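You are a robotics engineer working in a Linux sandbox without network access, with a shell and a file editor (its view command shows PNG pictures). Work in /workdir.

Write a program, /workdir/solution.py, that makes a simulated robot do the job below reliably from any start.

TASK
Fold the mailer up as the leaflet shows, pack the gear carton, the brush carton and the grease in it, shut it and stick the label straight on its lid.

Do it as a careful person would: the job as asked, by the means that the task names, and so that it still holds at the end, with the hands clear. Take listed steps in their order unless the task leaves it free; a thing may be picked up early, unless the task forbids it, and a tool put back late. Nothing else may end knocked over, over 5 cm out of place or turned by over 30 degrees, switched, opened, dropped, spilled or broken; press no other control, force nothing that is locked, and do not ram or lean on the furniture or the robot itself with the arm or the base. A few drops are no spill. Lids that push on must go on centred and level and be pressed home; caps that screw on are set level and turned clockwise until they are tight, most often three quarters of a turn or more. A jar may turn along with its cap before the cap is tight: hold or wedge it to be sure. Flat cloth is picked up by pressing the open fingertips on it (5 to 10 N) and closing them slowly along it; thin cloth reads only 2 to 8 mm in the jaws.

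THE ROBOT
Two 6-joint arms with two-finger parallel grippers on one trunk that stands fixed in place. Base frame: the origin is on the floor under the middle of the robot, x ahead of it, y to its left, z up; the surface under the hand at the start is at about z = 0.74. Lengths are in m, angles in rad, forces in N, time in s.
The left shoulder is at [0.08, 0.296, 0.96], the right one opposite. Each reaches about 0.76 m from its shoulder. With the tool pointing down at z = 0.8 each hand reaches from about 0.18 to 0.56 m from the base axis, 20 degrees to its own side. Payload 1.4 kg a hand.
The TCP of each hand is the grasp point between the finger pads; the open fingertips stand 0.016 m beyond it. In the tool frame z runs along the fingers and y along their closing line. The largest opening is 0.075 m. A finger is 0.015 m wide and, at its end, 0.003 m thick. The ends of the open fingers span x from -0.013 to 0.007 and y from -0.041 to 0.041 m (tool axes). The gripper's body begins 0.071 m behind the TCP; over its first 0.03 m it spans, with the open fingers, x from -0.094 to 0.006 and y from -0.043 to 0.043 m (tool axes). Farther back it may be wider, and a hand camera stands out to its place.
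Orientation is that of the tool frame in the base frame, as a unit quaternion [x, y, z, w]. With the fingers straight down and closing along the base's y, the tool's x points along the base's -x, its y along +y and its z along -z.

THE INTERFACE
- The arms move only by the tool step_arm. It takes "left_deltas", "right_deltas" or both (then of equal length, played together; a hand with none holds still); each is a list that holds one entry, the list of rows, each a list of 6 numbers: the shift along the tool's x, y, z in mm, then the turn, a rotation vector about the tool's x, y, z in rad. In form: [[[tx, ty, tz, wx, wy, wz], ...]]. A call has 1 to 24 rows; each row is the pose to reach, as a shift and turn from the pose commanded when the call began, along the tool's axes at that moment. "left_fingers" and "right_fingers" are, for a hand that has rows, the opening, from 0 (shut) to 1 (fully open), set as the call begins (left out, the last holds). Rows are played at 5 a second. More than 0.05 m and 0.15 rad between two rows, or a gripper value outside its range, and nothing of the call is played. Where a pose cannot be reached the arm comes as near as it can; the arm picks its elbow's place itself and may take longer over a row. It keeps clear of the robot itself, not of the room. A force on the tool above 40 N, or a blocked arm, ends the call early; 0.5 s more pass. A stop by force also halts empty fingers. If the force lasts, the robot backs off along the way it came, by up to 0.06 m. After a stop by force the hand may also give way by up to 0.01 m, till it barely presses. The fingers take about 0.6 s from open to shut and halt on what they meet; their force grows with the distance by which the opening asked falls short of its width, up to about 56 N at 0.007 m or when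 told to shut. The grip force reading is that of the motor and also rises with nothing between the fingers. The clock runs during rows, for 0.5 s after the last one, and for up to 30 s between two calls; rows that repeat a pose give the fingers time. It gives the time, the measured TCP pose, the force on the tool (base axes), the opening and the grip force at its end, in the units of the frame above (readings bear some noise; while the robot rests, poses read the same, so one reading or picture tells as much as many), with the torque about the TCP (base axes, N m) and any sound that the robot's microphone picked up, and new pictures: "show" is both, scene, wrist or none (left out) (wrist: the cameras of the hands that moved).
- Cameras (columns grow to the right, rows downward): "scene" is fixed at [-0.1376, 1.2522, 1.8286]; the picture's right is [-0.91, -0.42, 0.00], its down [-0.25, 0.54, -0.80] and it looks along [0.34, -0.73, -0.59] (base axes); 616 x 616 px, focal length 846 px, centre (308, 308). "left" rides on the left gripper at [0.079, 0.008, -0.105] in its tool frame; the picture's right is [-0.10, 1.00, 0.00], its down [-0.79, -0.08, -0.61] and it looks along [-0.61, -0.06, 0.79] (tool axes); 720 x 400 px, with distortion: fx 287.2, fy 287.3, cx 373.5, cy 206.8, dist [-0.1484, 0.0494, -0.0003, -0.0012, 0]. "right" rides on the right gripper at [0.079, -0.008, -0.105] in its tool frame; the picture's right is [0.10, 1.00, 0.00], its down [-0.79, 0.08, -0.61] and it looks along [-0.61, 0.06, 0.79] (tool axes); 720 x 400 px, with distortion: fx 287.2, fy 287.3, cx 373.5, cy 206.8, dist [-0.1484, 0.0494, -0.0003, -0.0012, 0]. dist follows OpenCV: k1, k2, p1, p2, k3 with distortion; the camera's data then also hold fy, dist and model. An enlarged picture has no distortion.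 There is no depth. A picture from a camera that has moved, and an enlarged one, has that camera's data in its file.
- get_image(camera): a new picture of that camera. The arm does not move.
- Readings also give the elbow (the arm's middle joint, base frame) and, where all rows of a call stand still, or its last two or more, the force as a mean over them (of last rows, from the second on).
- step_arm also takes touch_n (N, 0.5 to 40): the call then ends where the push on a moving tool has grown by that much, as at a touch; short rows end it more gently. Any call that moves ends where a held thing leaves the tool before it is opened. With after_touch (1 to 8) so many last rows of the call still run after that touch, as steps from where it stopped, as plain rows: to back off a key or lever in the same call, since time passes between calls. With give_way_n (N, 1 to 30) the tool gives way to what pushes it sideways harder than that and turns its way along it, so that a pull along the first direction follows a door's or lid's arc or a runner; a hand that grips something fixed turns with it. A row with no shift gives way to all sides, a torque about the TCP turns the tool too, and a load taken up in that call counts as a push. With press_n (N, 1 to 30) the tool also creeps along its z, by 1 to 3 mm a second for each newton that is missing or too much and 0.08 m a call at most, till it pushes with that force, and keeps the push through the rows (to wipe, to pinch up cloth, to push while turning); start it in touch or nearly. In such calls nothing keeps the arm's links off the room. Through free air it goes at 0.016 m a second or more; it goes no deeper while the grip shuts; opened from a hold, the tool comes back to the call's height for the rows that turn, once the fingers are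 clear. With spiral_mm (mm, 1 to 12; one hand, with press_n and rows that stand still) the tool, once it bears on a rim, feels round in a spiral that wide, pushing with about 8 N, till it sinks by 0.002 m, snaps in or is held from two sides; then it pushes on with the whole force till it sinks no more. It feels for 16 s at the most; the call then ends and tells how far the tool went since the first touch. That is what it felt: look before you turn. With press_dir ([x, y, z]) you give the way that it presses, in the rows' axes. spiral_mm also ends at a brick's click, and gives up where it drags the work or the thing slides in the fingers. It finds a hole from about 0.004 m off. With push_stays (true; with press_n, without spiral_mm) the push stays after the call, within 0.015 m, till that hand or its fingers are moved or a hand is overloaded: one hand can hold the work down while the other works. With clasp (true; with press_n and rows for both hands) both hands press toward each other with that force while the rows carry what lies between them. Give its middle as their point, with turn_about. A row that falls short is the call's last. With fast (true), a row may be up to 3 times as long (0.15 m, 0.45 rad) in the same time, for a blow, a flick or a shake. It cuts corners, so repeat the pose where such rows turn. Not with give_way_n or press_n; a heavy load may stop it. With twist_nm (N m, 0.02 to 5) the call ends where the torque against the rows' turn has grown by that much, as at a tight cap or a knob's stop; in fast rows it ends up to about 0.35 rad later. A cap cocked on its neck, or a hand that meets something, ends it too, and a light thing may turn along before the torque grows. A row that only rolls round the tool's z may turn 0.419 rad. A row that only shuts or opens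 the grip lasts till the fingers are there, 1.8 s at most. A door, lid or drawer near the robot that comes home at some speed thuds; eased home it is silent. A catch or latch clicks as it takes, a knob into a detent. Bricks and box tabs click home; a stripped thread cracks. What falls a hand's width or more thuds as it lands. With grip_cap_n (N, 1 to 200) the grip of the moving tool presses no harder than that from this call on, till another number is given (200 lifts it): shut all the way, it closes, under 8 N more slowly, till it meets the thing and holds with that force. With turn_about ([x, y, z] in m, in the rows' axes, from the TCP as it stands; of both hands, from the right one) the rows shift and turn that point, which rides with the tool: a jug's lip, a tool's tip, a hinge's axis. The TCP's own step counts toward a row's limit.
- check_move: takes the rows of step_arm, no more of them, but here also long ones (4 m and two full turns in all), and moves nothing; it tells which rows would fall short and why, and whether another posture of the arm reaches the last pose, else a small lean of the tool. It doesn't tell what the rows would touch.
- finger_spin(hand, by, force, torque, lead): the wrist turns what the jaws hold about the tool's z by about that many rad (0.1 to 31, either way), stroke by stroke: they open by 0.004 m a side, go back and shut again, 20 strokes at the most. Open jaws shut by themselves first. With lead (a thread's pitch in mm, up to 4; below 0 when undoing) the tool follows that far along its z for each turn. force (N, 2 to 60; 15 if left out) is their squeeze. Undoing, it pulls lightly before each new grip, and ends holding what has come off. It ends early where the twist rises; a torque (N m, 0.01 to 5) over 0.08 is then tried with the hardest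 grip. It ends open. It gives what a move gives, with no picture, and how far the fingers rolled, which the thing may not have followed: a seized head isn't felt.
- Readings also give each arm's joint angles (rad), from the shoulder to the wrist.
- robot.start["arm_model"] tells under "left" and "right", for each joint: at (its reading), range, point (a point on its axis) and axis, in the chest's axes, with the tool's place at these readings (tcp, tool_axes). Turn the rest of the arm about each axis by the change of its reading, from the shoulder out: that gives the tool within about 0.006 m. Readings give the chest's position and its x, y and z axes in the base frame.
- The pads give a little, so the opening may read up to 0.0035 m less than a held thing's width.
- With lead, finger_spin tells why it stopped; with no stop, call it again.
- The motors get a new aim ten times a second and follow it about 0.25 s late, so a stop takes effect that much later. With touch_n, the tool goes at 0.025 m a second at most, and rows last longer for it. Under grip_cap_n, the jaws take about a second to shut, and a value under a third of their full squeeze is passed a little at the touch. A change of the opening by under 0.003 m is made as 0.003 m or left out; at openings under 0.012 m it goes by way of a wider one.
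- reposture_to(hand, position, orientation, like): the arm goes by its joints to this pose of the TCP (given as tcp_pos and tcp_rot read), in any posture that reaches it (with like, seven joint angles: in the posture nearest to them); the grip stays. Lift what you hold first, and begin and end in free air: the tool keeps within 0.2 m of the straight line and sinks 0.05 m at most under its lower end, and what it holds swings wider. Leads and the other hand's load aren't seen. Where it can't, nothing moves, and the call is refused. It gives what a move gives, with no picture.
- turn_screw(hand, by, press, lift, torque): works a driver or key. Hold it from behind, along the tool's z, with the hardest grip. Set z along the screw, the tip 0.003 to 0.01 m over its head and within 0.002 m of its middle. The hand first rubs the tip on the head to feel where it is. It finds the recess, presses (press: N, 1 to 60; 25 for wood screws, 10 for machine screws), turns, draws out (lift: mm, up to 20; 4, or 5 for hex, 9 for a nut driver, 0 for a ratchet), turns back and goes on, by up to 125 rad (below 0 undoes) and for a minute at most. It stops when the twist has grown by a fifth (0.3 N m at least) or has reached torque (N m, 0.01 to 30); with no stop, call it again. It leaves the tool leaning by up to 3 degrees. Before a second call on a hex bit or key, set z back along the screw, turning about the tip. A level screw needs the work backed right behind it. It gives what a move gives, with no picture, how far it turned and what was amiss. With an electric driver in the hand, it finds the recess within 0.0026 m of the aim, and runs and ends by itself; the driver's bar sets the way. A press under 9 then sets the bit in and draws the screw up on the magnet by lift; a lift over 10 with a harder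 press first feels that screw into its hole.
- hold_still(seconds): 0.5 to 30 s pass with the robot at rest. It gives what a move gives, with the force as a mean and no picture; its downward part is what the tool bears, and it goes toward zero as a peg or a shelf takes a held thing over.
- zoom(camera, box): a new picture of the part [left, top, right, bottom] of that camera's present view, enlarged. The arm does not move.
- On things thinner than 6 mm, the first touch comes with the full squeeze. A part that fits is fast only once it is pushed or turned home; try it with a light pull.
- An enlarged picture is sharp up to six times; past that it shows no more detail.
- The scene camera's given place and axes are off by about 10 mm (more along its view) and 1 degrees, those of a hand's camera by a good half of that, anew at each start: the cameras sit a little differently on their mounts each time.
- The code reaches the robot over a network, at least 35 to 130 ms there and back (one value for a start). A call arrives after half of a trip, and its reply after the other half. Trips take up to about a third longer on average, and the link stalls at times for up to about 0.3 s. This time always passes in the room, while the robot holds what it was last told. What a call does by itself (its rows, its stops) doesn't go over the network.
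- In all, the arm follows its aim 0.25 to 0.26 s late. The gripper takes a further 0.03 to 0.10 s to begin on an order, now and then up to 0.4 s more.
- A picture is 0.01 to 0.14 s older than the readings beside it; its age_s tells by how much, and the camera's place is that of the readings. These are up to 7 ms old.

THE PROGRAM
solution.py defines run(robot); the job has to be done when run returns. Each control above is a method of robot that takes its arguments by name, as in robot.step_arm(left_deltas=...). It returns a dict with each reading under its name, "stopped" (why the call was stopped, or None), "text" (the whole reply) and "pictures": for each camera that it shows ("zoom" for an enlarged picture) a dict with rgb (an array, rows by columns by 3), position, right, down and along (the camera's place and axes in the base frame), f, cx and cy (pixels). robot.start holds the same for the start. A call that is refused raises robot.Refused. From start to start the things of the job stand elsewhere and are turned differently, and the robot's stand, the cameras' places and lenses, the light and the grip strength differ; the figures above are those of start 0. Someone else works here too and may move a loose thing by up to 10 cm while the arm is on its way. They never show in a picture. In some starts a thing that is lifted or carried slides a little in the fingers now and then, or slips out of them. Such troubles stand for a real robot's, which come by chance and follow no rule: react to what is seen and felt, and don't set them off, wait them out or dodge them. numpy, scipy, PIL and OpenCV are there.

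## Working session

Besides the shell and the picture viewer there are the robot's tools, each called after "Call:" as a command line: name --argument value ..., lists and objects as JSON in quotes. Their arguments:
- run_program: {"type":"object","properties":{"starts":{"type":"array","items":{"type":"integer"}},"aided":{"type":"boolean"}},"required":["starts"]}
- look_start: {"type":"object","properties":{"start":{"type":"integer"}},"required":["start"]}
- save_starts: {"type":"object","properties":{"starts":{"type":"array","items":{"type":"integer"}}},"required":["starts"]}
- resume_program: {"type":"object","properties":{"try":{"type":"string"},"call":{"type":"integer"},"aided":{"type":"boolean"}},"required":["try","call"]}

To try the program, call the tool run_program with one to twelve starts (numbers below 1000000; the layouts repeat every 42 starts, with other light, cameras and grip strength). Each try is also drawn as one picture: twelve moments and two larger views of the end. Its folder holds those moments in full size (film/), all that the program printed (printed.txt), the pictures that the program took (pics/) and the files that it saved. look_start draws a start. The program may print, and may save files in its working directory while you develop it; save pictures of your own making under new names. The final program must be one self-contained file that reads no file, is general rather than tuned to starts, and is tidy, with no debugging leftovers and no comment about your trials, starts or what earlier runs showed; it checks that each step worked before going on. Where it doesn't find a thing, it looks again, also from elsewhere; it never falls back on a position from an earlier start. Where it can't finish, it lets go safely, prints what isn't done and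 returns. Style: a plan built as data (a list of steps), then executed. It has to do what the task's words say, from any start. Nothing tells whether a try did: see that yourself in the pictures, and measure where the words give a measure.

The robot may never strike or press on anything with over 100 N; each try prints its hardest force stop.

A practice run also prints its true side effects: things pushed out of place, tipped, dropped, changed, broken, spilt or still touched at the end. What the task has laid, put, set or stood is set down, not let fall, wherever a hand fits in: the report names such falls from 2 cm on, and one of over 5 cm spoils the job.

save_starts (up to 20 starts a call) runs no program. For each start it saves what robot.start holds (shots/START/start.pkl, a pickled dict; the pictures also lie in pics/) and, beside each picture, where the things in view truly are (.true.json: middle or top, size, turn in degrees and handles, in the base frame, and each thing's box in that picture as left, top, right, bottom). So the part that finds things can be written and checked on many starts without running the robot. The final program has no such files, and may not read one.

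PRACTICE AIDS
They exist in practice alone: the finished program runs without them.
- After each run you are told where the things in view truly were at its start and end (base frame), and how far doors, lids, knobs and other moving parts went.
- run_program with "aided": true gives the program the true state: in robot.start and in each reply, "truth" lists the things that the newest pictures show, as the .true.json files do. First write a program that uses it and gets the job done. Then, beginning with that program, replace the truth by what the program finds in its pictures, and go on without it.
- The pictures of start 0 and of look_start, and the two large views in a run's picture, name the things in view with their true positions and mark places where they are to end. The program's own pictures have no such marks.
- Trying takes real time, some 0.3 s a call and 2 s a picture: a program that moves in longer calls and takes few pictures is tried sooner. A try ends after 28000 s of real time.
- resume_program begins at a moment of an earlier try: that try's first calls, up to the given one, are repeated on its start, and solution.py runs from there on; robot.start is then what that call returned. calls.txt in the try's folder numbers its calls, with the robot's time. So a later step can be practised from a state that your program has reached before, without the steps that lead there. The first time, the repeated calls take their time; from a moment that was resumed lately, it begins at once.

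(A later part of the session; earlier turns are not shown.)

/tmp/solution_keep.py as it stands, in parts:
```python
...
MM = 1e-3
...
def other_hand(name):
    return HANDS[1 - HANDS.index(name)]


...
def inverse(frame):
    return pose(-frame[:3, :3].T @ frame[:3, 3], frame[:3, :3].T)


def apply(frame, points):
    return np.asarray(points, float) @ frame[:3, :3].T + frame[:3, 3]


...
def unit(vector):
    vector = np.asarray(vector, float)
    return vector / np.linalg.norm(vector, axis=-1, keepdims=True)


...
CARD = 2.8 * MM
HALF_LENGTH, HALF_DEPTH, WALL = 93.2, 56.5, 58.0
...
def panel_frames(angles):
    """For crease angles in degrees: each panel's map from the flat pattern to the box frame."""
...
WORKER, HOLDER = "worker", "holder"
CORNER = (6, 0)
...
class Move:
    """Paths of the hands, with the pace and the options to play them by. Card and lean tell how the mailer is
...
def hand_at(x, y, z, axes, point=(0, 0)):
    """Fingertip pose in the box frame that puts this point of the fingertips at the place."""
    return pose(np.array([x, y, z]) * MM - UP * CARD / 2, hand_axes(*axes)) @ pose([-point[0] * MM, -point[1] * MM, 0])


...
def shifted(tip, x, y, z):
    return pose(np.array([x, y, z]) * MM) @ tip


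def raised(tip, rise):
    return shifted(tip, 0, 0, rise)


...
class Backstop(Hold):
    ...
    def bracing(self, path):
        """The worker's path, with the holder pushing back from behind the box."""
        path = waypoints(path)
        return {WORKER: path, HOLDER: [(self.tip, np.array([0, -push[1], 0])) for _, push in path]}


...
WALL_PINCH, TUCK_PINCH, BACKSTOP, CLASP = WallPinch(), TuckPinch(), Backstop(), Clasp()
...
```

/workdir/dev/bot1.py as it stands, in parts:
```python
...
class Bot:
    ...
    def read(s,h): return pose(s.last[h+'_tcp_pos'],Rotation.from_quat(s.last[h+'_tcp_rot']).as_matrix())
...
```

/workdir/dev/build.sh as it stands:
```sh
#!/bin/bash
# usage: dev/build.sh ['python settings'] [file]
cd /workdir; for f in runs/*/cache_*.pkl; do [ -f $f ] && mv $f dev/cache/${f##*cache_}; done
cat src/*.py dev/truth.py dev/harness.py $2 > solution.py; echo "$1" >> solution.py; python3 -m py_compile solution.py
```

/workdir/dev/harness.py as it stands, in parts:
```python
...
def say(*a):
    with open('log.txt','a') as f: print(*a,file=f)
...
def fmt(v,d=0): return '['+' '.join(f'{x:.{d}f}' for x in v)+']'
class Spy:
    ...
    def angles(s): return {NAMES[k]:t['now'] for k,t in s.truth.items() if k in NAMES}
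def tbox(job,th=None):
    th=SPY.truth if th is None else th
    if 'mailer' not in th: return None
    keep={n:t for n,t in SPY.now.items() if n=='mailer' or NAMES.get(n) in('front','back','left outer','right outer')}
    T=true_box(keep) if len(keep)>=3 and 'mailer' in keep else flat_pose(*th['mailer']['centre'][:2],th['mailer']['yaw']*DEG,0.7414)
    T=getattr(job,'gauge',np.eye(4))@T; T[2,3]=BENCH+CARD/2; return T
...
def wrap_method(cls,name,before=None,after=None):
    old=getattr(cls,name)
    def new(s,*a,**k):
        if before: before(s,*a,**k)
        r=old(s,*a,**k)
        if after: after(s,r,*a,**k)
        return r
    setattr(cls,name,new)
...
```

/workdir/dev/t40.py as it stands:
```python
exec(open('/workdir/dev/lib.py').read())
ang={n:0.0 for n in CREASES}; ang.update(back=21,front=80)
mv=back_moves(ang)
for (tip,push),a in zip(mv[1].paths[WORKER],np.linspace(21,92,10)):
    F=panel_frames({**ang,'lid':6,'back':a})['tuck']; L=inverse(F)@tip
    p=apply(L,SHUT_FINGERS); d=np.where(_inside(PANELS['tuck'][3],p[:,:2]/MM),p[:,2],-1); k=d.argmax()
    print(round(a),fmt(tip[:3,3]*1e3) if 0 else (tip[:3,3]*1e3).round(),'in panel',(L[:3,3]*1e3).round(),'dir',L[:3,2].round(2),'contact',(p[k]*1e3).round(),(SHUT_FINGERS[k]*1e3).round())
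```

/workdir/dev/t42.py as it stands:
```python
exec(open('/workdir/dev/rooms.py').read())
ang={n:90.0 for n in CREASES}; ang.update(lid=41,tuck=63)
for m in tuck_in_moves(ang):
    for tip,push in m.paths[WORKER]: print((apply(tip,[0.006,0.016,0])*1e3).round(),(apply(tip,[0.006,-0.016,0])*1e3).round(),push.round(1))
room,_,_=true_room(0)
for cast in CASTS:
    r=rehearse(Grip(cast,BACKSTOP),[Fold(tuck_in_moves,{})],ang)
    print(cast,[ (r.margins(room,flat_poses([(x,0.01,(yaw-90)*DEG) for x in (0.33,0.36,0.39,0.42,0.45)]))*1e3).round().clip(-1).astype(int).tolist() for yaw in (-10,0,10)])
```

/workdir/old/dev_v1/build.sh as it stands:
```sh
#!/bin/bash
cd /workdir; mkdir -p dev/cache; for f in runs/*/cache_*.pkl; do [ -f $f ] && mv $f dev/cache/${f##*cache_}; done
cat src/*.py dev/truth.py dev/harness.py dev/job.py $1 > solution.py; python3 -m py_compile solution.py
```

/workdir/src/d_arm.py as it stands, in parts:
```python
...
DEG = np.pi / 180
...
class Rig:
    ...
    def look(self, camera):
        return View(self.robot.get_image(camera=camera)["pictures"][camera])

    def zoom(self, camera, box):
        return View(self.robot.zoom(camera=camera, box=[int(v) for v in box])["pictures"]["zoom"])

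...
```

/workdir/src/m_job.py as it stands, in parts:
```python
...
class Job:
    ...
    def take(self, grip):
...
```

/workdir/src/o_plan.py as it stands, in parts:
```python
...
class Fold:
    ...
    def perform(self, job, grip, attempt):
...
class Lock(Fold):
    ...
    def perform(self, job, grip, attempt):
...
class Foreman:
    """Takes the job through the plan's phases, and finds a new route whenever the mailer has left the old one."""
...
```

```bash
cd /workdir; ls -lt dev/t*.py | head -8; grep -n "tuck" dev/t32.py dev/t40.py dev/t42.py dev/t22.py dev/t20.py | cut -c1-260 | head -60; cat src/e_body.py | sed -n 1,154p
```

```text
-rw-r--r-- 1 agent agent  550 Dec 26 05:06 dev/t42.py
-rw-r--r-- 1 agent agent 1160 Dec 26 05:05 dev/t41.py
-rw-r--r-- 1 agent agent  549 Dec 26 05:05 dev/t40.py
-rw-r--r-- 1 agent agent  944 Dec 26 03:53 dev/t33.py
-rw-r--r-- 1 agent agent 1511 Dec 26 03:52 dev/t32.py
-rw-r--r-- 1 agent agent  737 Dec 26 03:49 dev/t31.py
-rw-r--r-- 1 agent agent 2048 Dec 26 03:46 dev/t30.py
-rw-r--r-- 1 agent agent 1540 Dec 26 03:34 dev/t23.py
dev/t32.py:15:for sides,hold,steps in(((1,),TUCK_PINCH,[wing_moves]),((-1,),TUCK_PINCH,[wing_moves,bend_tuck_moves]),((1,-1),None,[lower_lid_moves]),((1,-1),BACKSTOP,[curl_tuck_moves,tuck_in_moves]),((1,-1),None,[press_lid_moves])):
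dev/t40.py:5:    F=panel_frames({**ang,'lid':6,'back':a})['tuck']; L=inverse(F)@tip
dev/t40.py:6:    p=apply(L,SHUT_FINGERS); d=np.where(_inside(PANELS['tuck'][3],p[:,:2]/MM),p[:,2],-1); k=d.argmax()
dev/t42.py:2:ang={n:90.0 for n in CREASES}; ang.update(lid=41,tuck=63)
dev/t42.py:3:for m in tuck_in_moves(ang):
dev/t42.py:7:    r=rehearse(Grip(cast,BACKSTOP),[Fold(tuck_in_moves,{})],ang)
dev/t22.py:17: Ph('wingR',(1,),[TUCK_PINCH],[wing_moves],[WALL_PINCH],False),Ph('wingL',(-1,),[TUCK_PINCH],[wing_moves,bend_tuck_moves],(),False),
dev/t22.py:18: Ph('lower',B2,[None],[lower_lid_moves],(),False),Ph('tuck',B2,[BACKSTOP],[curl_tuck_moves,tuck_in_moves],(),False),Ph('press',B2,[None],[press_lid_moves],(),False),
dev/t20.py:8:A5={**A4,'back':90,'front':90,**RL('left')}; A6={**A5,**RL('right')}; A7={**A6,'left wing':87,'right wing':87,'tuck':37}
dev/t20.py:21:'wing':held(TUCK_PINCH,wing_moves,A6),'bend':held(TUCK_PINCH,bend_tuck_moves,A6),'lower':held(None,lower_lid_moves,A7),
dev/t20.py:22:'curl':held(BACKSTOP,curl_tuck_moves,{**A7,'lid':41}),'tuckin':held(BACKSTOP,tuck_in_moves,{**A7,'lid':41,'tuck':61}),
dev/t20.py:23:'press':held(None,press_lid_moves,{**A7,'lid':67,'tuck':104}),'lay':held(None,lambda a:lay_label_moves(place),{**A7,'lid':91,'tuck':88}),
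dev/t20.py:24:'smooth':held(None,lambda a:smooth_label_moves(place),{**A7,'lid':91,'tuck':88})}


# ---------------------------------------------------------------- the arms' bulk, for many postures at once
# Link axes are those of the level posture: x along the link, y to the left, z up. Balls are (x, y, z, radius) in mm.

LEVEL = np.array([0, 0, np.pi / 2, 0, np.pi / 2, 0])
LEAST_ELBOW = 0.55
LEVEL_TOOL = np.array([[0.0, 0, 1], [0, 1, 0], [-1, 0, 0]])
FOREARM = np.array([(0, y, 0, 42) for y in (-12, 12)] + [(x, 0, 60, 42) for x in (30, 80, 130)]
                   + [(175, 0, 60, 40), (210, 0, 60, 36)] + [(245, y, 60, 35) for y in (-12, 12)]) * MM
WRIST = np.array([(35, 0, 40, 28), (74, 0, 50, 31), (74, 0, 75, 31), (74, 0, 0, 33)]) * MM
PALM = np.array([(-44, 0, z, 32) for z in (-130, -157)]
                + [(x, y, -100, 17) for x in (-82, -56, -30, -4) for y in (-31, 0, 31)]
                + [(82, 0, -122, 22), (20, 0, -133, 10), (45, 0, -133, 10)]) * MM
FINGER = np.array([(0, 0, -4, 4), (-10, 0, -14, 5), (3, 0, -14, 5), (-26, 2, -30, 7), (-12, 2, -30, 7), (2, 2, -30, 7),
                   (-42, 5, -48, 10), (-20, 5, -48, 10), (0, 5, -48, 10),
                   (-82, 10, -72, 14), (-56, 10, -70, 14), (-30, 10, -70, 14), (-4, 10, -70, 14)]) * MM
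UPPER_ARM = np.array([(0, 0, z, 40) for z in np.linspace(-40, 220, 6)]) * MM
ARM_BALLS = len(FOREARM) + len(WRIST)


def turns(axis, angles):
    """Rotation matrices about one of the three axes."""
    out = np.zeros(np.shape(angles) + (3, 3))
    i, j = (axis + 1) % 3, (axis + 2) % 3
    out[..., axis, axis] = 1
    out[..., i, i] = out[..., j, j] = np.cos(angles)
    out[..., j, i] = np.sin(angles)
    out[..., i, j] = -out[..., j, i]
    return out


def flat_poses(places):
    """Box frames on the bench from rows of x, y and heading."""
    places = np.asarray(places, float)
    out = np.zeros(places.shape[:-1] + (4, 4))
    out[..., :3, :3], out[..., :2, 3], out[..., 2:, 3] = turns(2, places[..., 2]), places[..., :2], (BENCH + CARD / 2, 1)
    return out


def hand_balls(width):
    finger = FINGER + [0, width / 2, 0, 0]
    return np.vstack([PALM, finger, finger * [1, -1, 1, 1]])


def placed(balls, origin, axes):
    """Balls of a link in the base frame, for many poses of the link."""
    out = np.empty((len(origin), len(balls), 4), np.float32)
    out[..., :3], out[..., 3] = balls[:, :3] @ axes.swapaxes(1, 2) + origin[:, None], balls[:, 3]
    return out


class Linkage:
    """An arm's kinematics in closed form. Places in the arm's upright plane are complex: out + i up."""

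    def __init__(self, chain):
        tool, points, axes = chain.forward(LEVEL)
        self.signs = np.round([axes[0, 2], 1, 1, 1, axes[4, 2], axes[5, 0]])
        self.foot, self.low, self.high = points[0, :2], chain.low.copy(), chain.high
        self.low[2] = LEAST_ELBOW
        plane = points[:, 0] - self.foot[0] + 1j * points[:, 2]
        self.shoulder, self.upper, self.fore = plane[1], plane[2] - plane[1], plane[3] - plane[2]
        self.neck = plane[4].real - plane[3].real
        self.wrist = apply(inverse(tool @ TIP), [points[4, 0], points[5, 1], points[5, 2]])

    def joints(self, tips):
        """Joint angles for fingertip poses; nan where they are too far."""
        wrist = tips[:, :3, :3] @ self.wrist + tips[:, :3, 3]
        out = wrist[:, :2] - self.foot
        swing = np.arctan2(out[:, 1], out[:, 0])
        rest = turns(2, -swing) @ tips[:, :3, :3] @ LEVEL_TOOL.T
        dip = wrap(np.arctan2(-rest[:, 2, 0], rest[:, 0, 0]) - 1) + 1
        goal = np.hypot(*out.T) + 1j * wrist[:, 2] - self.neck * np.exp(-1j * dip) - self.shoulder
        cosine = (abs(goal) ** 2 - abs(self.upper) ** 2 - abs(self.fore) ** 2) / (2 * abs(self.upper * self.fore))
        elbow = np.arccos(np.where(abs(cosine) < 0.96, cosine, np.nan)) + np.angle(self.fore / self.upper)
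        lift = np.angle(self.upper + self.fore * np.exp(-1j * elbow)) - np.angle(goal)
        return LEVEL + self.signs * np.c_[swing, lift, elbow, dip - lift - elbow, np.arcsin(rest[:, 1, 0].clip(-1, 1)),
                                          np.arctan2(-rest[:, 1, 2], rest[:, 1, 1])]

    def links(self, q):
        """Origins and axes of the upper arm, forearm, wrist and fingertips."""
        swing, lift, elbow, bend, tilt, roll = ((q - LEVEL) * self.signs).T
        plane = turns(2, swing)
        dips = np.cumsum([lift, elbow, bend], 0)
        steps = [self.shoulder + 0 * lift] + [link * np.exp(-1j * dip) for link, dip in zip((self.upper, self.fore, self.neck), dips)]
        origins = [plane[:, :, 0] * at.real[:, None] + np.c_[np.tile(self.foot, (len(q), 1)), at.imag]
                   for at in np.cumsum(steps, 0)]
        axes = [plane @ turns(1, dip) for dip in dips]
        axes.append(axes[2] @ turns(2, tilt) @ turns(0, roll) @ LEVEL_TOOL)
        origins[3] = origins[3] - axes[3] @ self.wrist
        return list(zip(origins, axes))

    def tips(self, q):
        out = np.tile(np.eye(4), (len(q), 1, 1))
        out[:, :3, 3], out[:, :3, :3] = self.links(q)[3]
        return out

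    def balls(self, q, hand, whole=False):
        """The arm with this hand as balls in the base frame: forearm and wrist first."""
        upper, fore, wrist, tip = self.links(q)
        parts = [placed(FOREARM, *fore), placed(WRIST, *wrist), placed(hand, *tip)]
        return np.concatenate(parts + ([placed(UPPER_ARM, *upper)] if whole else []), 1)

    def leeway(self, q):
        return np.nan_to_num(np.minimum(q - self.low, self.high - q).min(-1), nan=-1.0)


class Block:
    """A box-shaped obstacle."""

    def __init__(self, frame, low, high):
        self.frame, self.half = frame @ pose((np.array(low) + high) / 2), (np.array(high) - low) / 2

    @property
    def top(self):
        return self.frame[2, 3] + np.abs(self.frame[2, :3]) @ self.half

    def distances(self, points):
        """Signed distances of points, given as three rows."""
        back = inverse(self.frame).astype(np.float32)
        out = np.abs(back[:3, :3] @ points + back[:3, 3:]) - self.half.astype(np.float32)[:, None]
        inside = np.minimum(out.max(0), 0)
        np.maximum(out, 0, out=out)
        return np.sqrt(np.einsum("ij,ij->j", out, out)) + inside


def least_gaps(blocks, balls):
    """For each set of balls, the least gap to these blocks."""
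    points = np.ascontiguousarray(balls[..., :3].reshape(-1, 3).T, np.float32)
    least = np.ones(points.shape[1], np.float32)
    for block in blocks:
        np.minimum(least, block.distances(points), out=least)
    return (least.reshape(balls.shape[:2]) - balls[..., 3]).min(1)


def ball_gaps(a, b):
    """For each pair of sets of balls, the least gap between them."""
    squares = (a[..., :3] ** 2).sum(-1)[:, :, None] + (b[..., :3] ** 2).sum(-1)[:, None] - 2 * a[..., :3] @ b[..., :3].swapaxes(1, 2)
    return (np.sqrt(np.abs(squares)) - a[:, :, None, 3] - b[:, None, :, 3]).min((1, 2))


def balls_hide(balls, eyes, points):
    """For each eye with its set of balls, which points lie behind a ball."""
    rays, centres = points - eyes[:, None], balls[..., :3] - eyes[:, None]
    lengths = (rays ** 2).sum(-1)[..., None]
    along = rays @ centres.swapaxes(1, 2)
    share = (along / lengths).clip(0, 1)
    return ((centres ** 2).sum(-1)[:, None] - 2 * share * along + share ** 2 * lengths < balls[:, None, :, 3] ** 2).any(-1)


TRUNK = [Block(np.eye(4), (-0.1, -0.43, 0.795), (0.17, 0.43, 0.853)),
         Block(np.eye(4), (-0.09, -0.05, 0.85), (0.03, 0.05, 1.8)),
         Block(np.eye(4), (0.0, 0.245, 0.85), (0.125, 0.355, 1.02)),
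         Block(np.eye(4), (0.0, -0.355, 0.85), (0.125, -0.245, 1.02))]
```

```bash
cd /workdir; grep -n "def .*tuck" runs/*/solution.py | awk -F: '{print $1, $3}' | sed 's/_start[0-9]*//' | sort -u | cut -c1-140 | head -70
```

```text
runs/054/solution.py def bend_tuck_moves(side, peak)
runs/054/solution.py def leave_tuck_moves(side, bend=0.0)
runs/054/solution.py def take_tuck_moves(angles, side)
runs/054/solution.py def tuck_grip(side, bend=0.0)
runs/055/solution.py def bend_tuck_moves(side, peak)
runs/055/solution.py def leave_tuck_moves(side, bend=0.0)
runs/055/solution.py def take_tuck_moves(angles, side)
runs/055/solution.py def tuck_grip(side, bend=0.0)
runs/055/solution.py def tuck_in_moves(angles, side)
runs/056/solution.py     def on_edge(lid, tuck, force=0.0)
runs/056/solution.py def bend_tuck_moves(side, peak)
runs/056/solution.py def curl_tuck_moves(angles, side, peak)
runs/056/solution.py def leave_tuck_moves(side, bend=0.0)
runs/056/solution.py def on_tuck(angles, side, lid, tuck, force=0.0, reach=255)
runs/056/solution.py def take_tuck_moves(angles, side)
runs/056/solution.py def tuck_grip(side, bend=0.0)
runs/056/solution.py def tuck_in_moves(angles, side)
runs/057/solution.py     def on_edge(lid, tuck, force=0.0)
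runs/057/solution.py def bend_tuck_moves(side, peak)
runs/057/solution.py def curl_tuck_moves(angles, side, peak)
runs/057/solution.py def leave_tuck_moves(side, bend=0.0)
runs/057/solution.py def on_tuck(angles, side, lid, tuck, force=0.0, reach=255)
runs/057/solution.py def take_tuck_moves(angles, side)
runs/057/solution.py def tuck_grip(side, bend=0.0)
runs/057/solution.py def tuck_in_moves(angles, side)
runs/058/solution.py     def on_edge(lid, tuck, force=0.0)
runs/058/solution.py def bend_tuck_moves(side, peak)
runs/058/solution.py def curl_tuck_moves(angles, side, peak)
runs/058/solution.py def leave_tuck_moves(side, bend=0.0)
runs/058/solution.py def on_tuck(angles, side, lid, tuck, force=0.0, reach=255)
runs/058/solution.py def take_tuck_moves(angles, side)
runs/058/solution.py def tuck_grip(side, bend=0.0)
runs/058/solution.py def tuck_in_moves(angles, side)
runs/059/solution.py     def on_edge(lid, tuck, force=0.0)
runs/059/solution.py def bend_tuck_moves(angles, peak=74)
runs/059/solution.py def curl_tuck_moves(angles, peak=114)
runs/059/solution.py def on_tuck(angles, lid, tuck, force=0.0)
runs/059/solution.py def tuck_in_moves(angles)
runs/060/solution.py     def astride_crease(lid, tuck, curl=0.0, lower=0.0)
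runs/060/solution.py     def on_edge(lid, tuck, force=0.0)
runs/060/solution.py def bend_tuck_moves(angles, peak=74)
runs/060/solution.py def curl_tuck_moves(angles, peak=114)
runs/060/solution.py def on_tuck(angles, lid, tuck, force=0.0)
runs/060/solution.py def tuck_in_moves(angles, width=32)
runs/061/solution.py     def astride_crease(lid, tuck, curl=0.0, lower=0.0)
runs/061/solution.py     def on_edge(lid, tuck, force=0.0)
runs/061/solution.py def bend_tuck_moves(angles, peak=74)
runs/061/solution.py def curl_tuck_moves(angles, peak=114)
runs/061/solution.py def on_tuck(angles, lid, tuck, force=0.0)
runs/061/solution.py def tuck_in_moves(angles, width=32)
runs/062/solution.py     def curling(lid, tuck, force=0.0)
runs/062/solution.py     def on_edge(lid, tuck, force=0.0)
runs/062/solution.py def bend_tuck_moves(angles, peak=74)
runs/062/solution.py def curl_tuck_moves(angles, peak=114)
runs/062/solution.py def on_tuck(angles, lid, tuck, force=0.0)
runs/062/solution.py def tuck_in_moves(angles)
runs/063/solution.py     def curling(lid, tuck, force=0.0)
runs/063/solution.py     def on_edge(lid, tuck, force=0.0)
runs/063/solution.py def bend_tuck_moves(angles, peak=74)
runs/063/solution.py def curl_tuck_moves(angles, peak=114)
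runs/063/solution.py def on_tuck(angles, lid, tuck, force=0.0)
runs/063/solution.py def tuck_in_moves(angles, peak=116)
runs/064/solution.py     def curling(lid, tuck, force=0.0)
runs/064/solution.py     def on_edge(lid, tuck, force=0.0)
runs/064/solution.py def bend_tuck_moves(angles, peak=74)
runs/064/solution.py def curl_tuck_moves(angles, peak=114)
runs/064/solution.py def on_tuck(angles, lid, tuck, force=0.0)
runs/064/solution.py def tuck_in_moves(angles, peak=116)
runs/065/solution.py     def curling(lid, tuck, force=0.0)
runs/065/solution.py     def on_edge(lid, tuck, force=0.0)
```

```bash
cd /workdir; ls -d runs/05[5-9]* runs/06*; for r in 063 064 065; do d=$(ls -d runs/${r}_* | head -1); echo == $d; sed -n '/^def tuck_in_moves/,/^def press_lid/p' $d/solution.py; done | cut -c1-180 | head -90
```

```text
runs/055_start25
runs/056_start25
runs/057_start25
runs/058_start25
runs/059_start0
runs/059_start1
runs/059_start12
runs/059_start25
runs/059_start4
runs/059_start8
runs/060_start0
runs/060_start1
runs/060_start10
runs/060_start12
runs/060_start2
runs/060_start25
runs/060_start3
runs/060_start4
runs/060_start5
runs/060_start6
runs/060_start8
runs/060_start9
runs/061_start0
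runs/062_start0
runs/063_start0
runs/063_start1
runs/063_start10
runs/063_start12
runs/063_start2
runs/063_start25
runs/063_start3
runs/063_start4
runs/063_start5
runs/063_start6
runs/063_start8
runs/063_start9
runs/064_start1
runs/064_start2
runs/065_start1
runs/065_start2
runs/065_start4
runs/066_start1
runs/066_start4
runs/067_start1
runs/067_start4
runs/068_start1
runs/068_start4
runs/069_start1
runs/069_start12
runs/069_start2
runs/069_start4
runs/069_start5
runs/069_start8
== runs/063_start0
def tuck_in_moves(angles, peak=116):
    """One finger curls the flap and leads it in behind the front wall, while the other takes the lid down."""
    def leading(y, z, width):
        return hand_at(-4, y, z, (85, 48, -20), (CORNER[0], width / 2))

    def curling(lid, tuck, force=0.0):
        face = panel_frames({**angles, "lid": lid, "tuck": tuck})["tuck"]
        _, y, z = apply(face, [0, 0.265, -CARD / 2]) / MM
        return leading(y, z + 1.4, 56), force * (face[:3, 2] - face[:3, 1] * max(0.0, np.cos(tuck * DEG)))

    lid, now = angles["lid"], angles["tuck"]
    first = curling(lid - 5, now)[0]
    curl = [curling(*stage) for stage in np.linspace((lid, now, 0.3), (50, 80, 1.0), 3)]
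    curl += [curling(*stage) for stage in np.linspace((51, 92, 1.6), (53, peak, 2.7), 3)]
    moves = [Move({WORKER: [shifted(first, 0, -10, 20), first]}, 0.012, {WORKER: 0.056}),
             Move(BACKSTOP.bracing(curl[:3]), 0.005), Move(BACKSTOP.bracing(curl[3:]), 0.005, card={"lid": 53, "tuck": peak})]
    for y, z, width, forth, down in ((-42, 73, 52, 2.4, 1.5), (-44, 66, 46, 1.6, 2.5)):
        last = leading(y + 0.6 * (peak - 116), z, width)
        moves.append(Move(BACKSTOP.bracing((last, np.array([0, forth, -down]))), 0.003, {WORKER: width * MM}))
    return moves + [Move(BACKSTOP.bracing([shifted(last, 0, -12, 3), shifted(last, 0, -20, 15), shifted(last, 0, -24, 55)]),
                         0.006, card={"lid": 70, "tuck": 102})]


def press_lid_moves(angles):
== runs/064_start1
def tuck_in_moves(angles, peak=116):
    """One finger curls the flap and leads it in behind the front wall, while the other takes the lid down."""
    def leading(y, z, width):
        return hand_at(-4, y, z, (85, 48, -20), (CORNER[0], width / 2))

    def curling(lid, tuck, force=0.0):
        face = panel_frames({**angles, "lid": lid, "tuck": tuck})["tuck"]
        _, y, z = apply(face, [0, 0.265, -CARD / 2]) / MM
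        return leading(y, z + 1.4, 56), force * (face[:3, 2] - face[:3, 1] * max(0.0, np.cos(tuck * DEG)))

    lid, now = angles["lid"], angles["tuck"]
    first = curling(lid - 5, now)[0]
    curl = [curling(*stage) for stage in np.linspace((lid, now, 0.3), (50, 80, 1.0), 3)]
    curl += [curling(*stage) for stage in np.linspace((51, 92, 1.6), (53, peak, 2.7), 3)]
    moves = [Move({WORKER: [shifted(first, 0, -10, 20), first]}, 0.012, {WORKER: 0.056}),
             Move(BACKSTOP.bracing(curl[:3]), 0.005), Move(BACKSTOP.bracing(curl[3:]), 0.005, card={"lid": 53, "tuck": peak})]
    for y, z, width, forth, down in ((-42, 73, 52, 2.4, 1.5), (-44, 66, 46, 1.6, 2.5)):
        last = leading(y + 0.6 * (peak - 116), z, width)
        moves.append(Move(BACKSTOP.bracing((last, np.array([0, forth, -down]))), 0.003, {WORKER: width * MM}))
    return moves + [Move(BACKSTOP.bracing([shifted(last, 0, -12, 3), shifted(last, 0, -20, 15), shifted(last, 0, -24, 55)]),
                         0.006, card={"lid": 70, "tuck": 102})]


def press_lid_moves(angles):
== runs/065_start1
def tuck_in_moves(angles, peak=116):
    """One finger curls the flap and leads it in behind the front wall, while the other takes the lid down."""
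    def leading(y, z, width):
        return hand_at(-4, y, z, (85, 48, -20), (CORNER[0], width / 2))

    def curling(lid, tuck, force=0.0):
        face = panel_frames({**angles, "lid": lid, "tuck": tuck})["tuck"]
        _, y, z = apply(face, [0, 0.265, -CARD / 2]) / MM
        return leading(y, z + 1.4, 56), force * (face[:3, 2] - face[:3, 1] * max(0.0, np.cos(tuck * DEG)))

    lid, now = angles["lid"], angles["tuck"]
    first = curling(lid - 5, now)[0]
    curl = [curling(*stage) for stage in np.linspace((lid, now, 0.3), (50, 80, 1.0), 3)]
    curl += [curling(*stage) for stage in np.linspace((51, 92, 1.6), (53, peak, 2.7), 3)]
    moves = [Move({WORKER: [shifted(first, 0, -10, 20), first]}, 0.012, {WORKER: 0.056}),
             Move(BACKSTOP.bracing(curl[:3]), 0.005), Move(BACKSTOP.bracing(curl[3:]), 0.005, card={"lid": 53, "tuck": peak})]
    for y, z, width, forth, down in ((-42, 73, 52, 2.4, 1.5), (-44, 66, 46, 1.6, 2.5)):
        last = leading(y + 0.6 * (peak - 116), z, width)
        moves.append(Move(BACKSTOP.bracing((last, np.array([0, forth, -down]))), 0.003, {WORKER: width * MM}))
    return moves + [Move(BACKSTOP.bracing([shifted(last, 0, -12, 3), shifted(last, 0, -20, 15), shifted(last, 0, -24, 55)]),
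                         0.006, card={"lid": 70, "tuck": 102})]


def press_lid_moves(angles):
```

```bash
cd /workdir; cat > dev/x_tuck.py <<'EOF'

def tuck_edge(lid, tuck):
    return apply(panel_frames({"back": 90, "lid": lid, "tuck": tuck})["tuck"], [0, 0.2755, -CARD / 2])[1:] / MM + [0, 1.4]
TX=20
def leading(y, z, roll, width):
    return hand_at(TX, y, z, (88, 40, -roll), (CORNER[0], width / 2))
def tuck_in_moves(angles, peak=118):
    lid, now = angles["lid"], angles["tuck"]
    def st(l,t,gap,over,roll,f,w=74):
        y,z=tuck_edge(l,t); d=unit(np.array([0,HALF_DEPTH-y,WALL-z]))
        return leading(y-gap+over*np.tan(roll*DEG),z-over,roll,w), f*d
    first=st(lid,now,6,8,12,0)
    moves=[Move({WORKER:[raised(first[0],40),first[0]]},0.008,{WORKER:0.074})]
    for s in ((lid+3,now+4,0,9,12,0.6),(47,75,0,10,13,1.2),(49,87,0,10,15,1.8),(50,100,0,10,17,2.3),(51,110,0,10,17,2.6),(52,peak,0,10,17,2.8)):
        moves.append(Move(BACKSTOP.bracing(st(*s)),0.005))
    for y,z,w,forth,down in ((-38,64,66,2.8,1.5),(-39,64,58,2.6,2.5),(-41,64,50,2.4,3),(-43,64,44,2,3),(-55,64,44,0.5,2.5),(-68,64,44,0,2),(-72,47,44,0,3)):
        last=leading(y,z,17,w)
        moves.append(Move(BACKSTOP.bracing((last,np.array([0,forth,-down]))),0.003,{WORKER:w*MM}))
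    return moves+[Move(BACKSTOP.bracing([last,raised(last,70)]),0.008,card={"lid":85,"tuck":90})]
BACKSTOP.tip=shifted(BACKSTOP.tip,TX,0,0)
_lv=log_verify
def log_edge(job,name,move,tip,push):
    if name in job.holders or not SPY.now or 'DRY' in globals(): return
    ta=SPY.angles(); B=tbox(job); a=job.rig.arms[name]; T=inverse(B)@a.tip
    ps=sorted([(apply(T,[0.006,s*a.width/2,0])*1e3+[0,0,1.4])[1:].round(0).tolist() for s in(1,-1)])
    say('          lid %.1f tuck %.1f edge'%(ta['lid'],ta['tuck']),fmt(tuck_edge(ta['lid'],ta['tuck'])),'tips',ps,'lid z there %.0f'%(59.4+(56.5-ps[1][0])/np.tan(max(ta['lid'],1)*DEG)+1.4))
wrap_method(Job,'verify',before=log_edge)
_work=Foreman.work
def once(f):
    job,grip=f.job,f.stops[0].grip
    job.take(grip)
    for step in f.plan[0].steps: step.perform(job,grip,0)
    raise KeyboardInterrupt
Foreman.work=once
EOF
dev/build.sh "SETBACKS=[1]; REAL_LIMIT=400" dev/x_tuck.py
```

```text
(no output)
```

Call:
resume_program --try "070_start0" --call 685 --aided true

```text
start 0: the program ran to its end; ended at 1539 s after 52 calls; force stops 0; side effects: sp box lid is still touched; sp box flap is still touched; picture: runs/073_start0/film.png
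truly, at the start (base frame, m): mailer middle [0.377, 0.004, 0.741], turned -104.0 degrees; gear carton middle [0.301, 0.287, 0.75], turned -97.0 degrees; mailer inside top [0.381, 0.003, 0.743], turned -104.0 degrees; brush carton middle [0.638, 0.302, 0.749], turned 142.0 degrees; grease middle [0.419, 0.329, 0.75], turned 54.0 degrees; label middle [0.46, -0.302, 0.815], turned -61.0 degrees; mailer right outer wall middle [0.347, -0.114, 0.741], turned to -0.0 degrees (shut 90.0, open 0.0); mailer right front ear middle [0.267, -0.086, 0.741], turned to -0.0 degrees (shut 90.0, open 0.0); mailer right wall top middle [0.339, -0.146, 0.741], turned to 0.0 degrees (shut 90.0, open 0.0); mailer right inner wall middle [0.331, -0.177, 0.741], turned to 0.0 degrees (shut 90.0, open 0.0); mailer left front ear middle [0.323, 0.136, 0.741], turned to -0.0 degrees (shut 90.0, open 0.0); mailer right back ear middle [0.43, -0.127, 0.741], turned to 0.0 degrees (shut 90.0, open 0.0); mailer front wall middle [0.294, 0.025, 0.741], turned to 0.0 degrees (shut 90.0, open 0.0); mailer left inner wall middle [0.423, 0.185, 0.741], turned to 0.0 degrees (shut 90.0, open 0.0); mailer left wall top middle [0.415, 0.155, 0.741], turned to 0.0 degrees (shut 90.0, open 0.0); mailer back wall middle [0.46, -0.017, 0.741], turned to -0.0 degrees (shut 90.0, open 0.0)
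truly, at the end (base frame, m): mailer middle [0.269, -0.04, 0.84], turned 31.0 degrees; gear carton middle [0.331, -0.036, 0.807], turned -66.0 degrees; label middle [0.46, -0.302, 0.815], turned -61.0 degrees; mailer tuck flap middle [0.338, 0.07, 1.007], turned to -2.3 degrees (shut 90.0, open 0.0); mailer lid middle [0.304, 0.038, 0.941], turned to -18.0 degrees (shut 90.0, open 0.0); mailer left lid wing middle [0.258, -0.014, 0.991], turned to 87.9 degrees (shut 90.0, open 0.0); mailer right wall top middle [0.367, 0.003, 0.835], turned to 80.7 degrees (shut 90.0, open 0.0); mailer right outer wall middle [0.352, 0.002, 0.81], turned to 89.6 degrees (shut 90.0, open 0.0); mailer right inner wall middle [0.348, -0.001, 0.815], turned to 98.5 degrees (shut 90.0, open 0.0); mailer right back ear middle [0.336, 0.029, 0.816], turned to 89.5 degrees (shut 90.0, open 0.0); mailer right lid wing middle [0.375, 0.056, 0.896], turned to 87.1 degrees (shut 90.0, open 0.0); mailer back wall middle [0.264, 0.014, 0.873], turned to 89.3 degrees (shut 90.0, open 0.0); mailer front wall middle [0.308, -0.088, 0.853], turned to 90.2 degrees (shut 90.0, open 0.0); leaflet middle [0.775, 0.028, 0.873], turned -90.0 degrees; label feeder middle [0.498, -0.281, 0.777], turned -61.0 degrees
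truly, parts that move: mailer right outer wall turns from 90 (shut) to 0 (open) degrees: -0 at the start, -0 to 89.6 on the way, 89.6 at the end; mailer right front ear turns from 90 (shut) to 0 (open) degrees: -0 at the start, -0 to 89.5 on the way, 89.5 at the end; mailer right wall top turns from 90 (shut) to 0 (open) degrees: 0 at the start, 0 to 80.7 on the way, 80.7 at the end; mailer right inner wall turns from 90 (shut) to 0 (open) degrees: 0 at the start, 0 to 98.7 on the way, 98.5 at the end; mailer left front ear turns from 90 (shut) to 0 (open) degrees: -0 at the start, -0 to 89.5 on the way, 89.5 at the end; mailer right back ear turns from 90 (shut) to 0 (open) degrees: 0 at the start, 0 to 89.5 on the way, 89.5 at the end; mailer front wall turns from 90 (shut) to 0 (open) degrees: 0 at the start, 0 to 90.5 on the way, 90.2 at the end; mailer left inner wall turns from 90 (shut) to 0 (open) degrees: 0 at the start, 0 to 98.1 on the way, 97.8 at the end
Setback at 'tuck the flap in': the mailer can't be made out
```

```bash
cd /workdir; cat $(ls -d runs/* | tail -1)/log.txt | cut -c1-170 | tail -n +12
```

```text
          lid 42.2 tuck 67.3 edge [-66 125] tips [[-74.0, 95.0], [-74.0, 95.0]] lid z there 205
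     . 695 L [11 -77 99] m[3 7 3] F[0 3 -1] w0.0 tuck=67 lid=42 box[-0.0 -3.3 -0.2]
     . 695 R [-21 85 32] m[1 -0 -2] F[0 -2 -0] w42.2  box[-0.0 -3.3 -0.2]
          lid 39.5 tuck 112.0 edge [-39 100] tips [[-45.0, 70.0], [-45.0, 70.0]] lid z there 184
     . 696 L [11 -49 74] m[3 1 2] F[0 3 -1] w0.0 tuck=112 lid=40 lfe=90 box[-0.1 -3.3 -0.0]
     . 696 R [-21 85 32] m[1 -0 -2] F[0 -3 -0] w42.2  box[-0.1 -3.3 -0.0]
          lid 38.0 tuck 61.2 edge [-62 139] tips [[-92.0, 156.0], [-92.0, 156.0]] lid z there 251
     . 698 L [13 -96 160] m[1 2 2] F[0 0 0] w0.0 tuck=61 box[-0.2 -3.3 -0.3]
     . 698 R [-20 86 32] m[0 -1 -2] F[-0 -0 -0] w42.5  box[-0.2 -3.3 -0.3]
   measure [700, 701, 702] [356 22 7] moved[0.8 -2.7 -0.2] 1.8s sc 205 ag 0.80 err[1.0 0.6 0.0] tuck=62(61)
  do tuck_in_moves  L-1 Backstop try 0 702
          lid 38.0 tuck 61.2 edge [-62 139] tips [[-70.0, 126.0], [2.0, 140.0]] lid z there 131
     . 704 L [-18 -35 137] m[1 4 3] F[-0 0 1] w73.9 rbe=90 box[-0.9 -0.6 0.1]
          lid 37.9 tuck 61.2 edge [-62 139] tips [[-64.0, 116.0], [8.0, 131.0]] lid z there 123
     . 705 L [-18 -30 127] m[1 1 2] F[-0 0 0] w73.9 lid=38 box[-0.9 -0.6 0.1]
     . 705 R [-22 88 32] m[1 -1 -2] F[-0 -1 -0] w42.5  box[-0.9 -0.6 0.1]
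          lid 38.6 tuck 61.2 edge [-63 138] tips [[-61.0, 97.0], [11.0, 115.0]] lid z there 118
     . 706 L [-18 -26 110] m[2 -4 1] F[-1 -0 1] w73.9  box[-0.9 -0.6 0.1]
     . 706 R [-23 87 32] m[1 0 -2] F[0 -1 -0] w42.2  box[-0.9 -0.6 0.1]
          lid 38.2 tuck 61.1 edge [-62 139] tips [[-51.0, 86.0], [20.0, 106.0]] lid z there 107
     . 707 L [-18 -19 100] m[1 -6 -1] F[0 1 -0] w73.9  box[-0.6 -2.7 -0.2]
     . 707 R [-22 85 33] m[1 3 -3] F[-0 -1 -1] w42.2  box[-0.6 -2.7 -0.2]
          lid 36.0 tuck 61.3 edge [-59 143] tips [[-40.0, 78.0], [30.0, 101.0]] lid z there 97
     . 708 L [-19 -9 93] m[2 -8 -2] F[1 1 -1] w73.9 lid=36 box[-0.8 -3.7 -0.2]
     . 708 R [-22 83 33] m[1 4 -3] F[-0 -2 -1] w42.2  box[-0.8 -3.7 -0.2]
          lid 33.7 tuck 64.2 edge [-55 145] tips [[-31.0, 77.0], [38.0, 102.0]] lid z there 89
     . 709 L [-18 -1 93] m[2 -8 -8] F[4 4 -6] w73.9 lid=34 tuck=64 box[-0.8 -3.7 -0.2]
     . 709 R [-22 84 33] m[1 3 -3] F[-0 -2 -1] w42.2  box[-0.8 -3.7 -0.2]
          lid 42.7 tuck 66.5 edge [-67 124] tips [[-21.0, 76.0], [49.0, 102.0]] lid z there 69
     . 710 L [-18 10 93] m[2 -9 -12] F[6 5 -8] w74.1 lid=43 tuck=66 box[-0.6 -2.7 -0.1] tilt 9
     . 710 R [-22 94 34] m[1 -7 -4] F[0 -4 -0] w42.0  box[-0.6 -2.7 -0.1] tilt 9
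   !! 711 stopped in row 4 (left hand): the held thing left the tool; the commanded pose is now the 
          lid 40.8 tuck 58.0 edge [-66 136] tips [[-30.0, 77.0], [33.0, 100.0]] lid z there 88
     . 713 L [-10 1 93] m[-7 -8 -15] F[4 5 -8] w67.1 back=90 lid=41 tuck=58 box[2.5 1.7 3.1] tilt 3
     . 713 R [-22 92 33] m[1 -5 -3] F[-0 -3 -0] w42.0  box[2.5 1.7 3.1] tilt 3
          lid 40.1 tuck 58.1 edge [-65 137] tips [[-26.0, 81.0], [31.0, 105.0]] lid z there 91
     . 714 L [-7 4 97] m[-9 -16 -20] F[3 3 -8] w61.2  box[3.7 3.8 4.4] tilt 4
     . 714 R [-22 95 34] m[1 -8 -4] F[0 -3 -1] w42.0  box[3.7 3.8 4.4] tilt 4
          lid 36.6 tuck 57.6 edge [-60 145] tips [[-21.0, 88.0], [28.0, 111.0]] lid z there 99
     . 715 L [-5 6 103] m[-11 -24 -28] F[5 3 -10] w53.7 lid=37 box[4.5 4.7 4.9] tilt 3
     . 715 R [-23 94 34] m[1 -7 -4] F[-1 -2 -1] w42.0  box[4.5 4.7 4.9] tilt 3
          lid 35.1 tuck 56.0 edge [-58 150] tips [[-18.0, 93.0], [26.0, 115.0]] lid z there 104
     . 716 L [-3 8 108] m[-13 -31 -34] F[5 1 -11] w49.5 tuck=56 box[5.5 6.8 6.0] tilt 2
     . 716 R [-23 97 35] m[2 -10 -5] F[-0 -3 -1] w42.0  box[5.5 6.8 6.0] tilt 2
          lid 33.6 tuck 53.6 edge [-55 155] tips [[-25.0, 93.0], [18.0, 116.0]] lid z there 119
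     . 717 L [-1 1 109] m[-15 -36 -34] F[2 -3 -7] w49.1 lid=34 tuck=54 box[5.7 6.6 5.7]
     . 717 R [-23 94 34] m[2 -7 -4] F[-0 -1 -1] w42.2  box[5.7 6.6 5.7]
          lid 34.3 tuck 50.2 edge [-56 156] tips [[-28.0, 94.0], [14.0, 117.0]] lid z there 123
     . 718 L [-1 -7 109] m[-15 -41 -35] F[0 -7 -4] w47.7 back=91 tuck=50 box[5.6 2.6 6.3]
     . 718 R [-23 88 34] m[2 -1 -4] F[-0 1 -1] w42.5  box[5.6 2.6 6.3]
          lid 41.5 tuck 49.7 edge [-68 142] tips [[-25.0, 89.0], [16.0, 114.0]] lid z there 107
     . 719 L [-1 -4 105] m[-16 -48 -48] F[9 -1 -15] w48.2 lid=42 box[6.2 3.5 6.8] tilt 3
     . 719 R [-24 93 35] m[3 -6 -5] F[-0 -0 -1] w42.2  box[6.2 3.5 6.8] tilt 3
   !! 720 stopped in row 10 (left hand): the held thing left the tool; the commanded pose is now the
          lid 37.0 tuck 21.5 edge [-53 175] tips [[-42.0, 119.0], [1.0, 132.0]] lid z there 134
     . 722 L [-16 -52 129] m[-1 -0 -2] F[1 1 -1] w44.7 tuck=22 lid=37 box[-1.6 -26.7 10.0]
     . 722 R [-20 85 27] m[-1 2 3] F[0 -0 1] w42.5  box[-1.6 -26.7 10.0]
   measure [724, 725, 726] [319 3 61] moved[13.6 -38.5 54.3] 9.3s sc 127 ag 0.70 ?tuck err[0.5 -0.4 -0.1] lid=23(23) tuck=-13(-27)
   measure [724, 729, 730, 731] [319 3 61] moved[0.0 0.0 0.0] 18.2s UNSOUND err[71.4 5.3 -62.9] lid=23(-21) tuck=-13(-3)
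   measure [734, 735, 736] [319 3 61] moved[0.0 0.0 0.0] 16.1s UNSOUND err[72.9 14.8 -55.6] lid=23(-18) tuck=-13(-2)
!!!! Setback at 'tuck the flap in': the mailer can't be made out
## end call 737 t 1536 pics 17 cpu 51 real 299
```

```bash
cd /workdir; python3 - <<'EOF'
s=open('dev/x_tuck.py').read()
i=s.index('TX=20'); j=s.index('_lv=log_verify')
s=s[:i]+'''
def curl_tuck_moves(angles, peak=145):
    def on_edge(lid, tuck, force=0.0, roll=6):
        y,z=tuck_edge(lid,tuck)
        return hand_at(-14, y-11-20*np.tan((roll-6)*DEG), z-24, (90, 40, -roll)), force * unit(np.array([0, HALF_DEPTH-y, WALL-z]))
    first=shifted(on_edge(angles["lid"], angles["tuck"])[0],0,-8,10)
    path = [on_edge(*stage) for stage in np.linspace((angles["lid"], angles["tuck"], 0.8), (40, 112, 2.8), 9)]
    deep=[on_edge(*s) for s in ((39,122,2.9,9),(37,132,3,12),(35,141,3,15),(33,150,3,18))]
    back=[on_edge(*s)[0] for s in ((36,130,0,12),(38,110,0,6),(38,90,0,6),(38,72,0,6))]
    return [Move({WORKER: [raised(first, 40), first]}, 0.015, {WORKER: 0.0}),Move(BACKSTOP.bracing(path[:5]), 0.005), Move(BACKSTOP.bracing(path[5:]), 0.005)]+[Move(BACKSTOP.bracing(d),0.005) for d in deep]+[
            Move(BACKSTOP.bracing(back + [shifted(back[-1], 0, -15, 0), shifted(back[-1], 0, -15, 45)]), 0.01, card={"tuck": 80})]
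def tuck_in_moves(angles, peak=0): raise KeyboardInterrupt
def snap(job,name,move,tip,push):
    if name not in job.holders and push.any():
        job.look(name); job.look(other_hand(name)); job.zoom(apply(job.room.box,[[0,-0.06,0.14],[0.09,0,0.06],[-0.09,0,0.06]]))
wrap_method(Job,'verify',before=snap)
'''+s[j:]
open('dev/x_tuck.py','w').write(s)
EOF
dev/build.sh "SETBACKS=[1]; REAL_LIMIT=300" dev/x_tuck.py
```

```text
(no output)
```

Call:
resume_program --try "070_start0" --call 685 --aided true

```text
start 0: the program ran to its end; ended at 1453 s after 36 calls; force stops 0; side effects: sp box back is still touched; picture: runs/074_start0/film.png
truly, at the start (base frame, m): mailer middle [0.377, 0.004, 0.741], turned -104.0 degrees; gear carton middle [0.301, 0.287, 0.75], turned -97.0 degrees; mailer inside top [0.381, 0.003, 0.743], turned -104.0 degrees; brush carton middle [0.638, 0.302, 0.749], turned 142.0 degrees; grease middle [0.419, 0.329, 0.75], turned 54.0 degrees; label middle [0.46, -0.302, 0.815], turned -61.0 degrees; mailer right outer wall middle [0.347, -0.114, 0.741], turned to -0.0 degrees (shut 90.0, open 0.0); mailer right front ear middle [0.267, -0.086, 0.741], turned to -0.0 degrees (shut 90.0, open 0.0); mailer right wall top middle [0.339, -0.146, 0.741], turned to 0.0 degrees (shut 90.0, open 0.0); mailer right inner wall middle [0.331, -0.177, 0.741], turned to 0.0 degrees (shut 90.0, open 0.0); mailer left front ear middle [0.323, 0.136, 0.741], turned to -0.0 degrees (shut 90.0, open 0.0); mailer right back ear middle [0.43, -0.127, 0.741], turned to 0.0 degrees (shut 90.0, open 0.0); mailer front wall middle [0.294, 0.025, 0.741], turned to 0.0 degrees (shut 90.0, open 0.0); mailer left inner wall middle [0.423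, 0.185, 0.741], turned to 0.0 degrees (shut 90.0, open 0.0); mailer left wall top middle [0.415, 0.155, 0.741], turned to 0.0 degrees (shut 90.0, open 0.0); mailer back wall middle [0.46, -0.017, 0.741], turned to -0.0 degrees (shut 90.0, open 0.0)
truly, at the end (base frame, m): mailer middle [0.359, 0.025, 0.741], turned -83.0 degrees; gear carton middle [0.358, -0.019, 0.753], turned -172.0 degrees; mailer inside top [0.363, 0.025, 0.743], turned -83.0 degrees; brush carton middle [0.351, 0.028, 0.752], turned 7.0 degrees; grease middle [0.345, 0.076, 0.753], turned 18.0 degrees; label middle [0.46, -0.302, 0.815], turned -61.0 degrees; mailer back wall middle [0.415, 0.031, 0.771], turned to 90.1 degrees (shut 90.0, open 0.0); mailer lid middle [0.381, 0.027, 0.843], turned to 38.1 degrees (shut 90.0, open 0.0); mailer right back ear middle [0.401, -0.061, 0.769], turned to 89.5 degrees (shut 90.0, open 0.0); mailer right inner wall middle [0.369, -0.061, 0.772], turned to 98.7 degrees (shut 90.0, open 0.0); mailer right lid wing middle [0.374, -0.057, 0.83], turned to 87.4 degrees (shut 90.0, open 0.0); mailer right wall top middle [0.369, -0.065, 0.8], turned to 80.5 degrees (shut 90.0, open 0.0); mailer right outer wall middle [0.37, -0.068, 0.771], turned to 89.6 degrees (shut 90.0, open 0.0); mailer left inner wall middle [0.348, 0.11, 0.772], turned to 98.1 degrees (shut 90.0, open 0.0); mailer left lid wing middle [0.354, 0.107, 0.83], turned to 88.1 degrees (shut 90.0, open 0.0); mailer left wall top middle [0.348, 0.114, 0.8], turned to 81.1 degrees (shut 90.0, open 0.0)
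truly, parts that move: mailer right outer wall turns from 90 (shut) to 0 (open) degrees: -0 at the start, -0 to 89.6 on the way, 89.6 at the end; mailer right front ear turns from 90 (shut) to 0 (open) degrees: -0 at the start, -0 to 89.5 on the way, 89.5 at the end; mailer right wall top turns from 90 (shut) to 0 (open) degrees: 0 at the start, 0 to 80.5 on the way, 80.5 at the end; mailer right inner wall turns from 90 (shut) to 0 (open) degrees: 0 at the start, 0 to 98.7 on the way, 98.7 at the end; mailer left front ear turns from 90 (shut) to 0 (open) degrees: -0 at the start, -0 to 89.5 on the way, 89.5 at the end; mailer right back ear turns from 90 (shut) to 0 (open) degrees: 0 at the start, 0 to 89.5 on the way, 89.5 at the end; mailer front wall turns from 90 (shut) to 0 (open) degrees: 0 at the start, 0 to 90.5 on the way, 90.4 at the end; mailer left inner wall turns from 90 (shut) to 0 (open) degrees: 0 at the start, 0 to 98.1 on the way, 98.1 at the end
```

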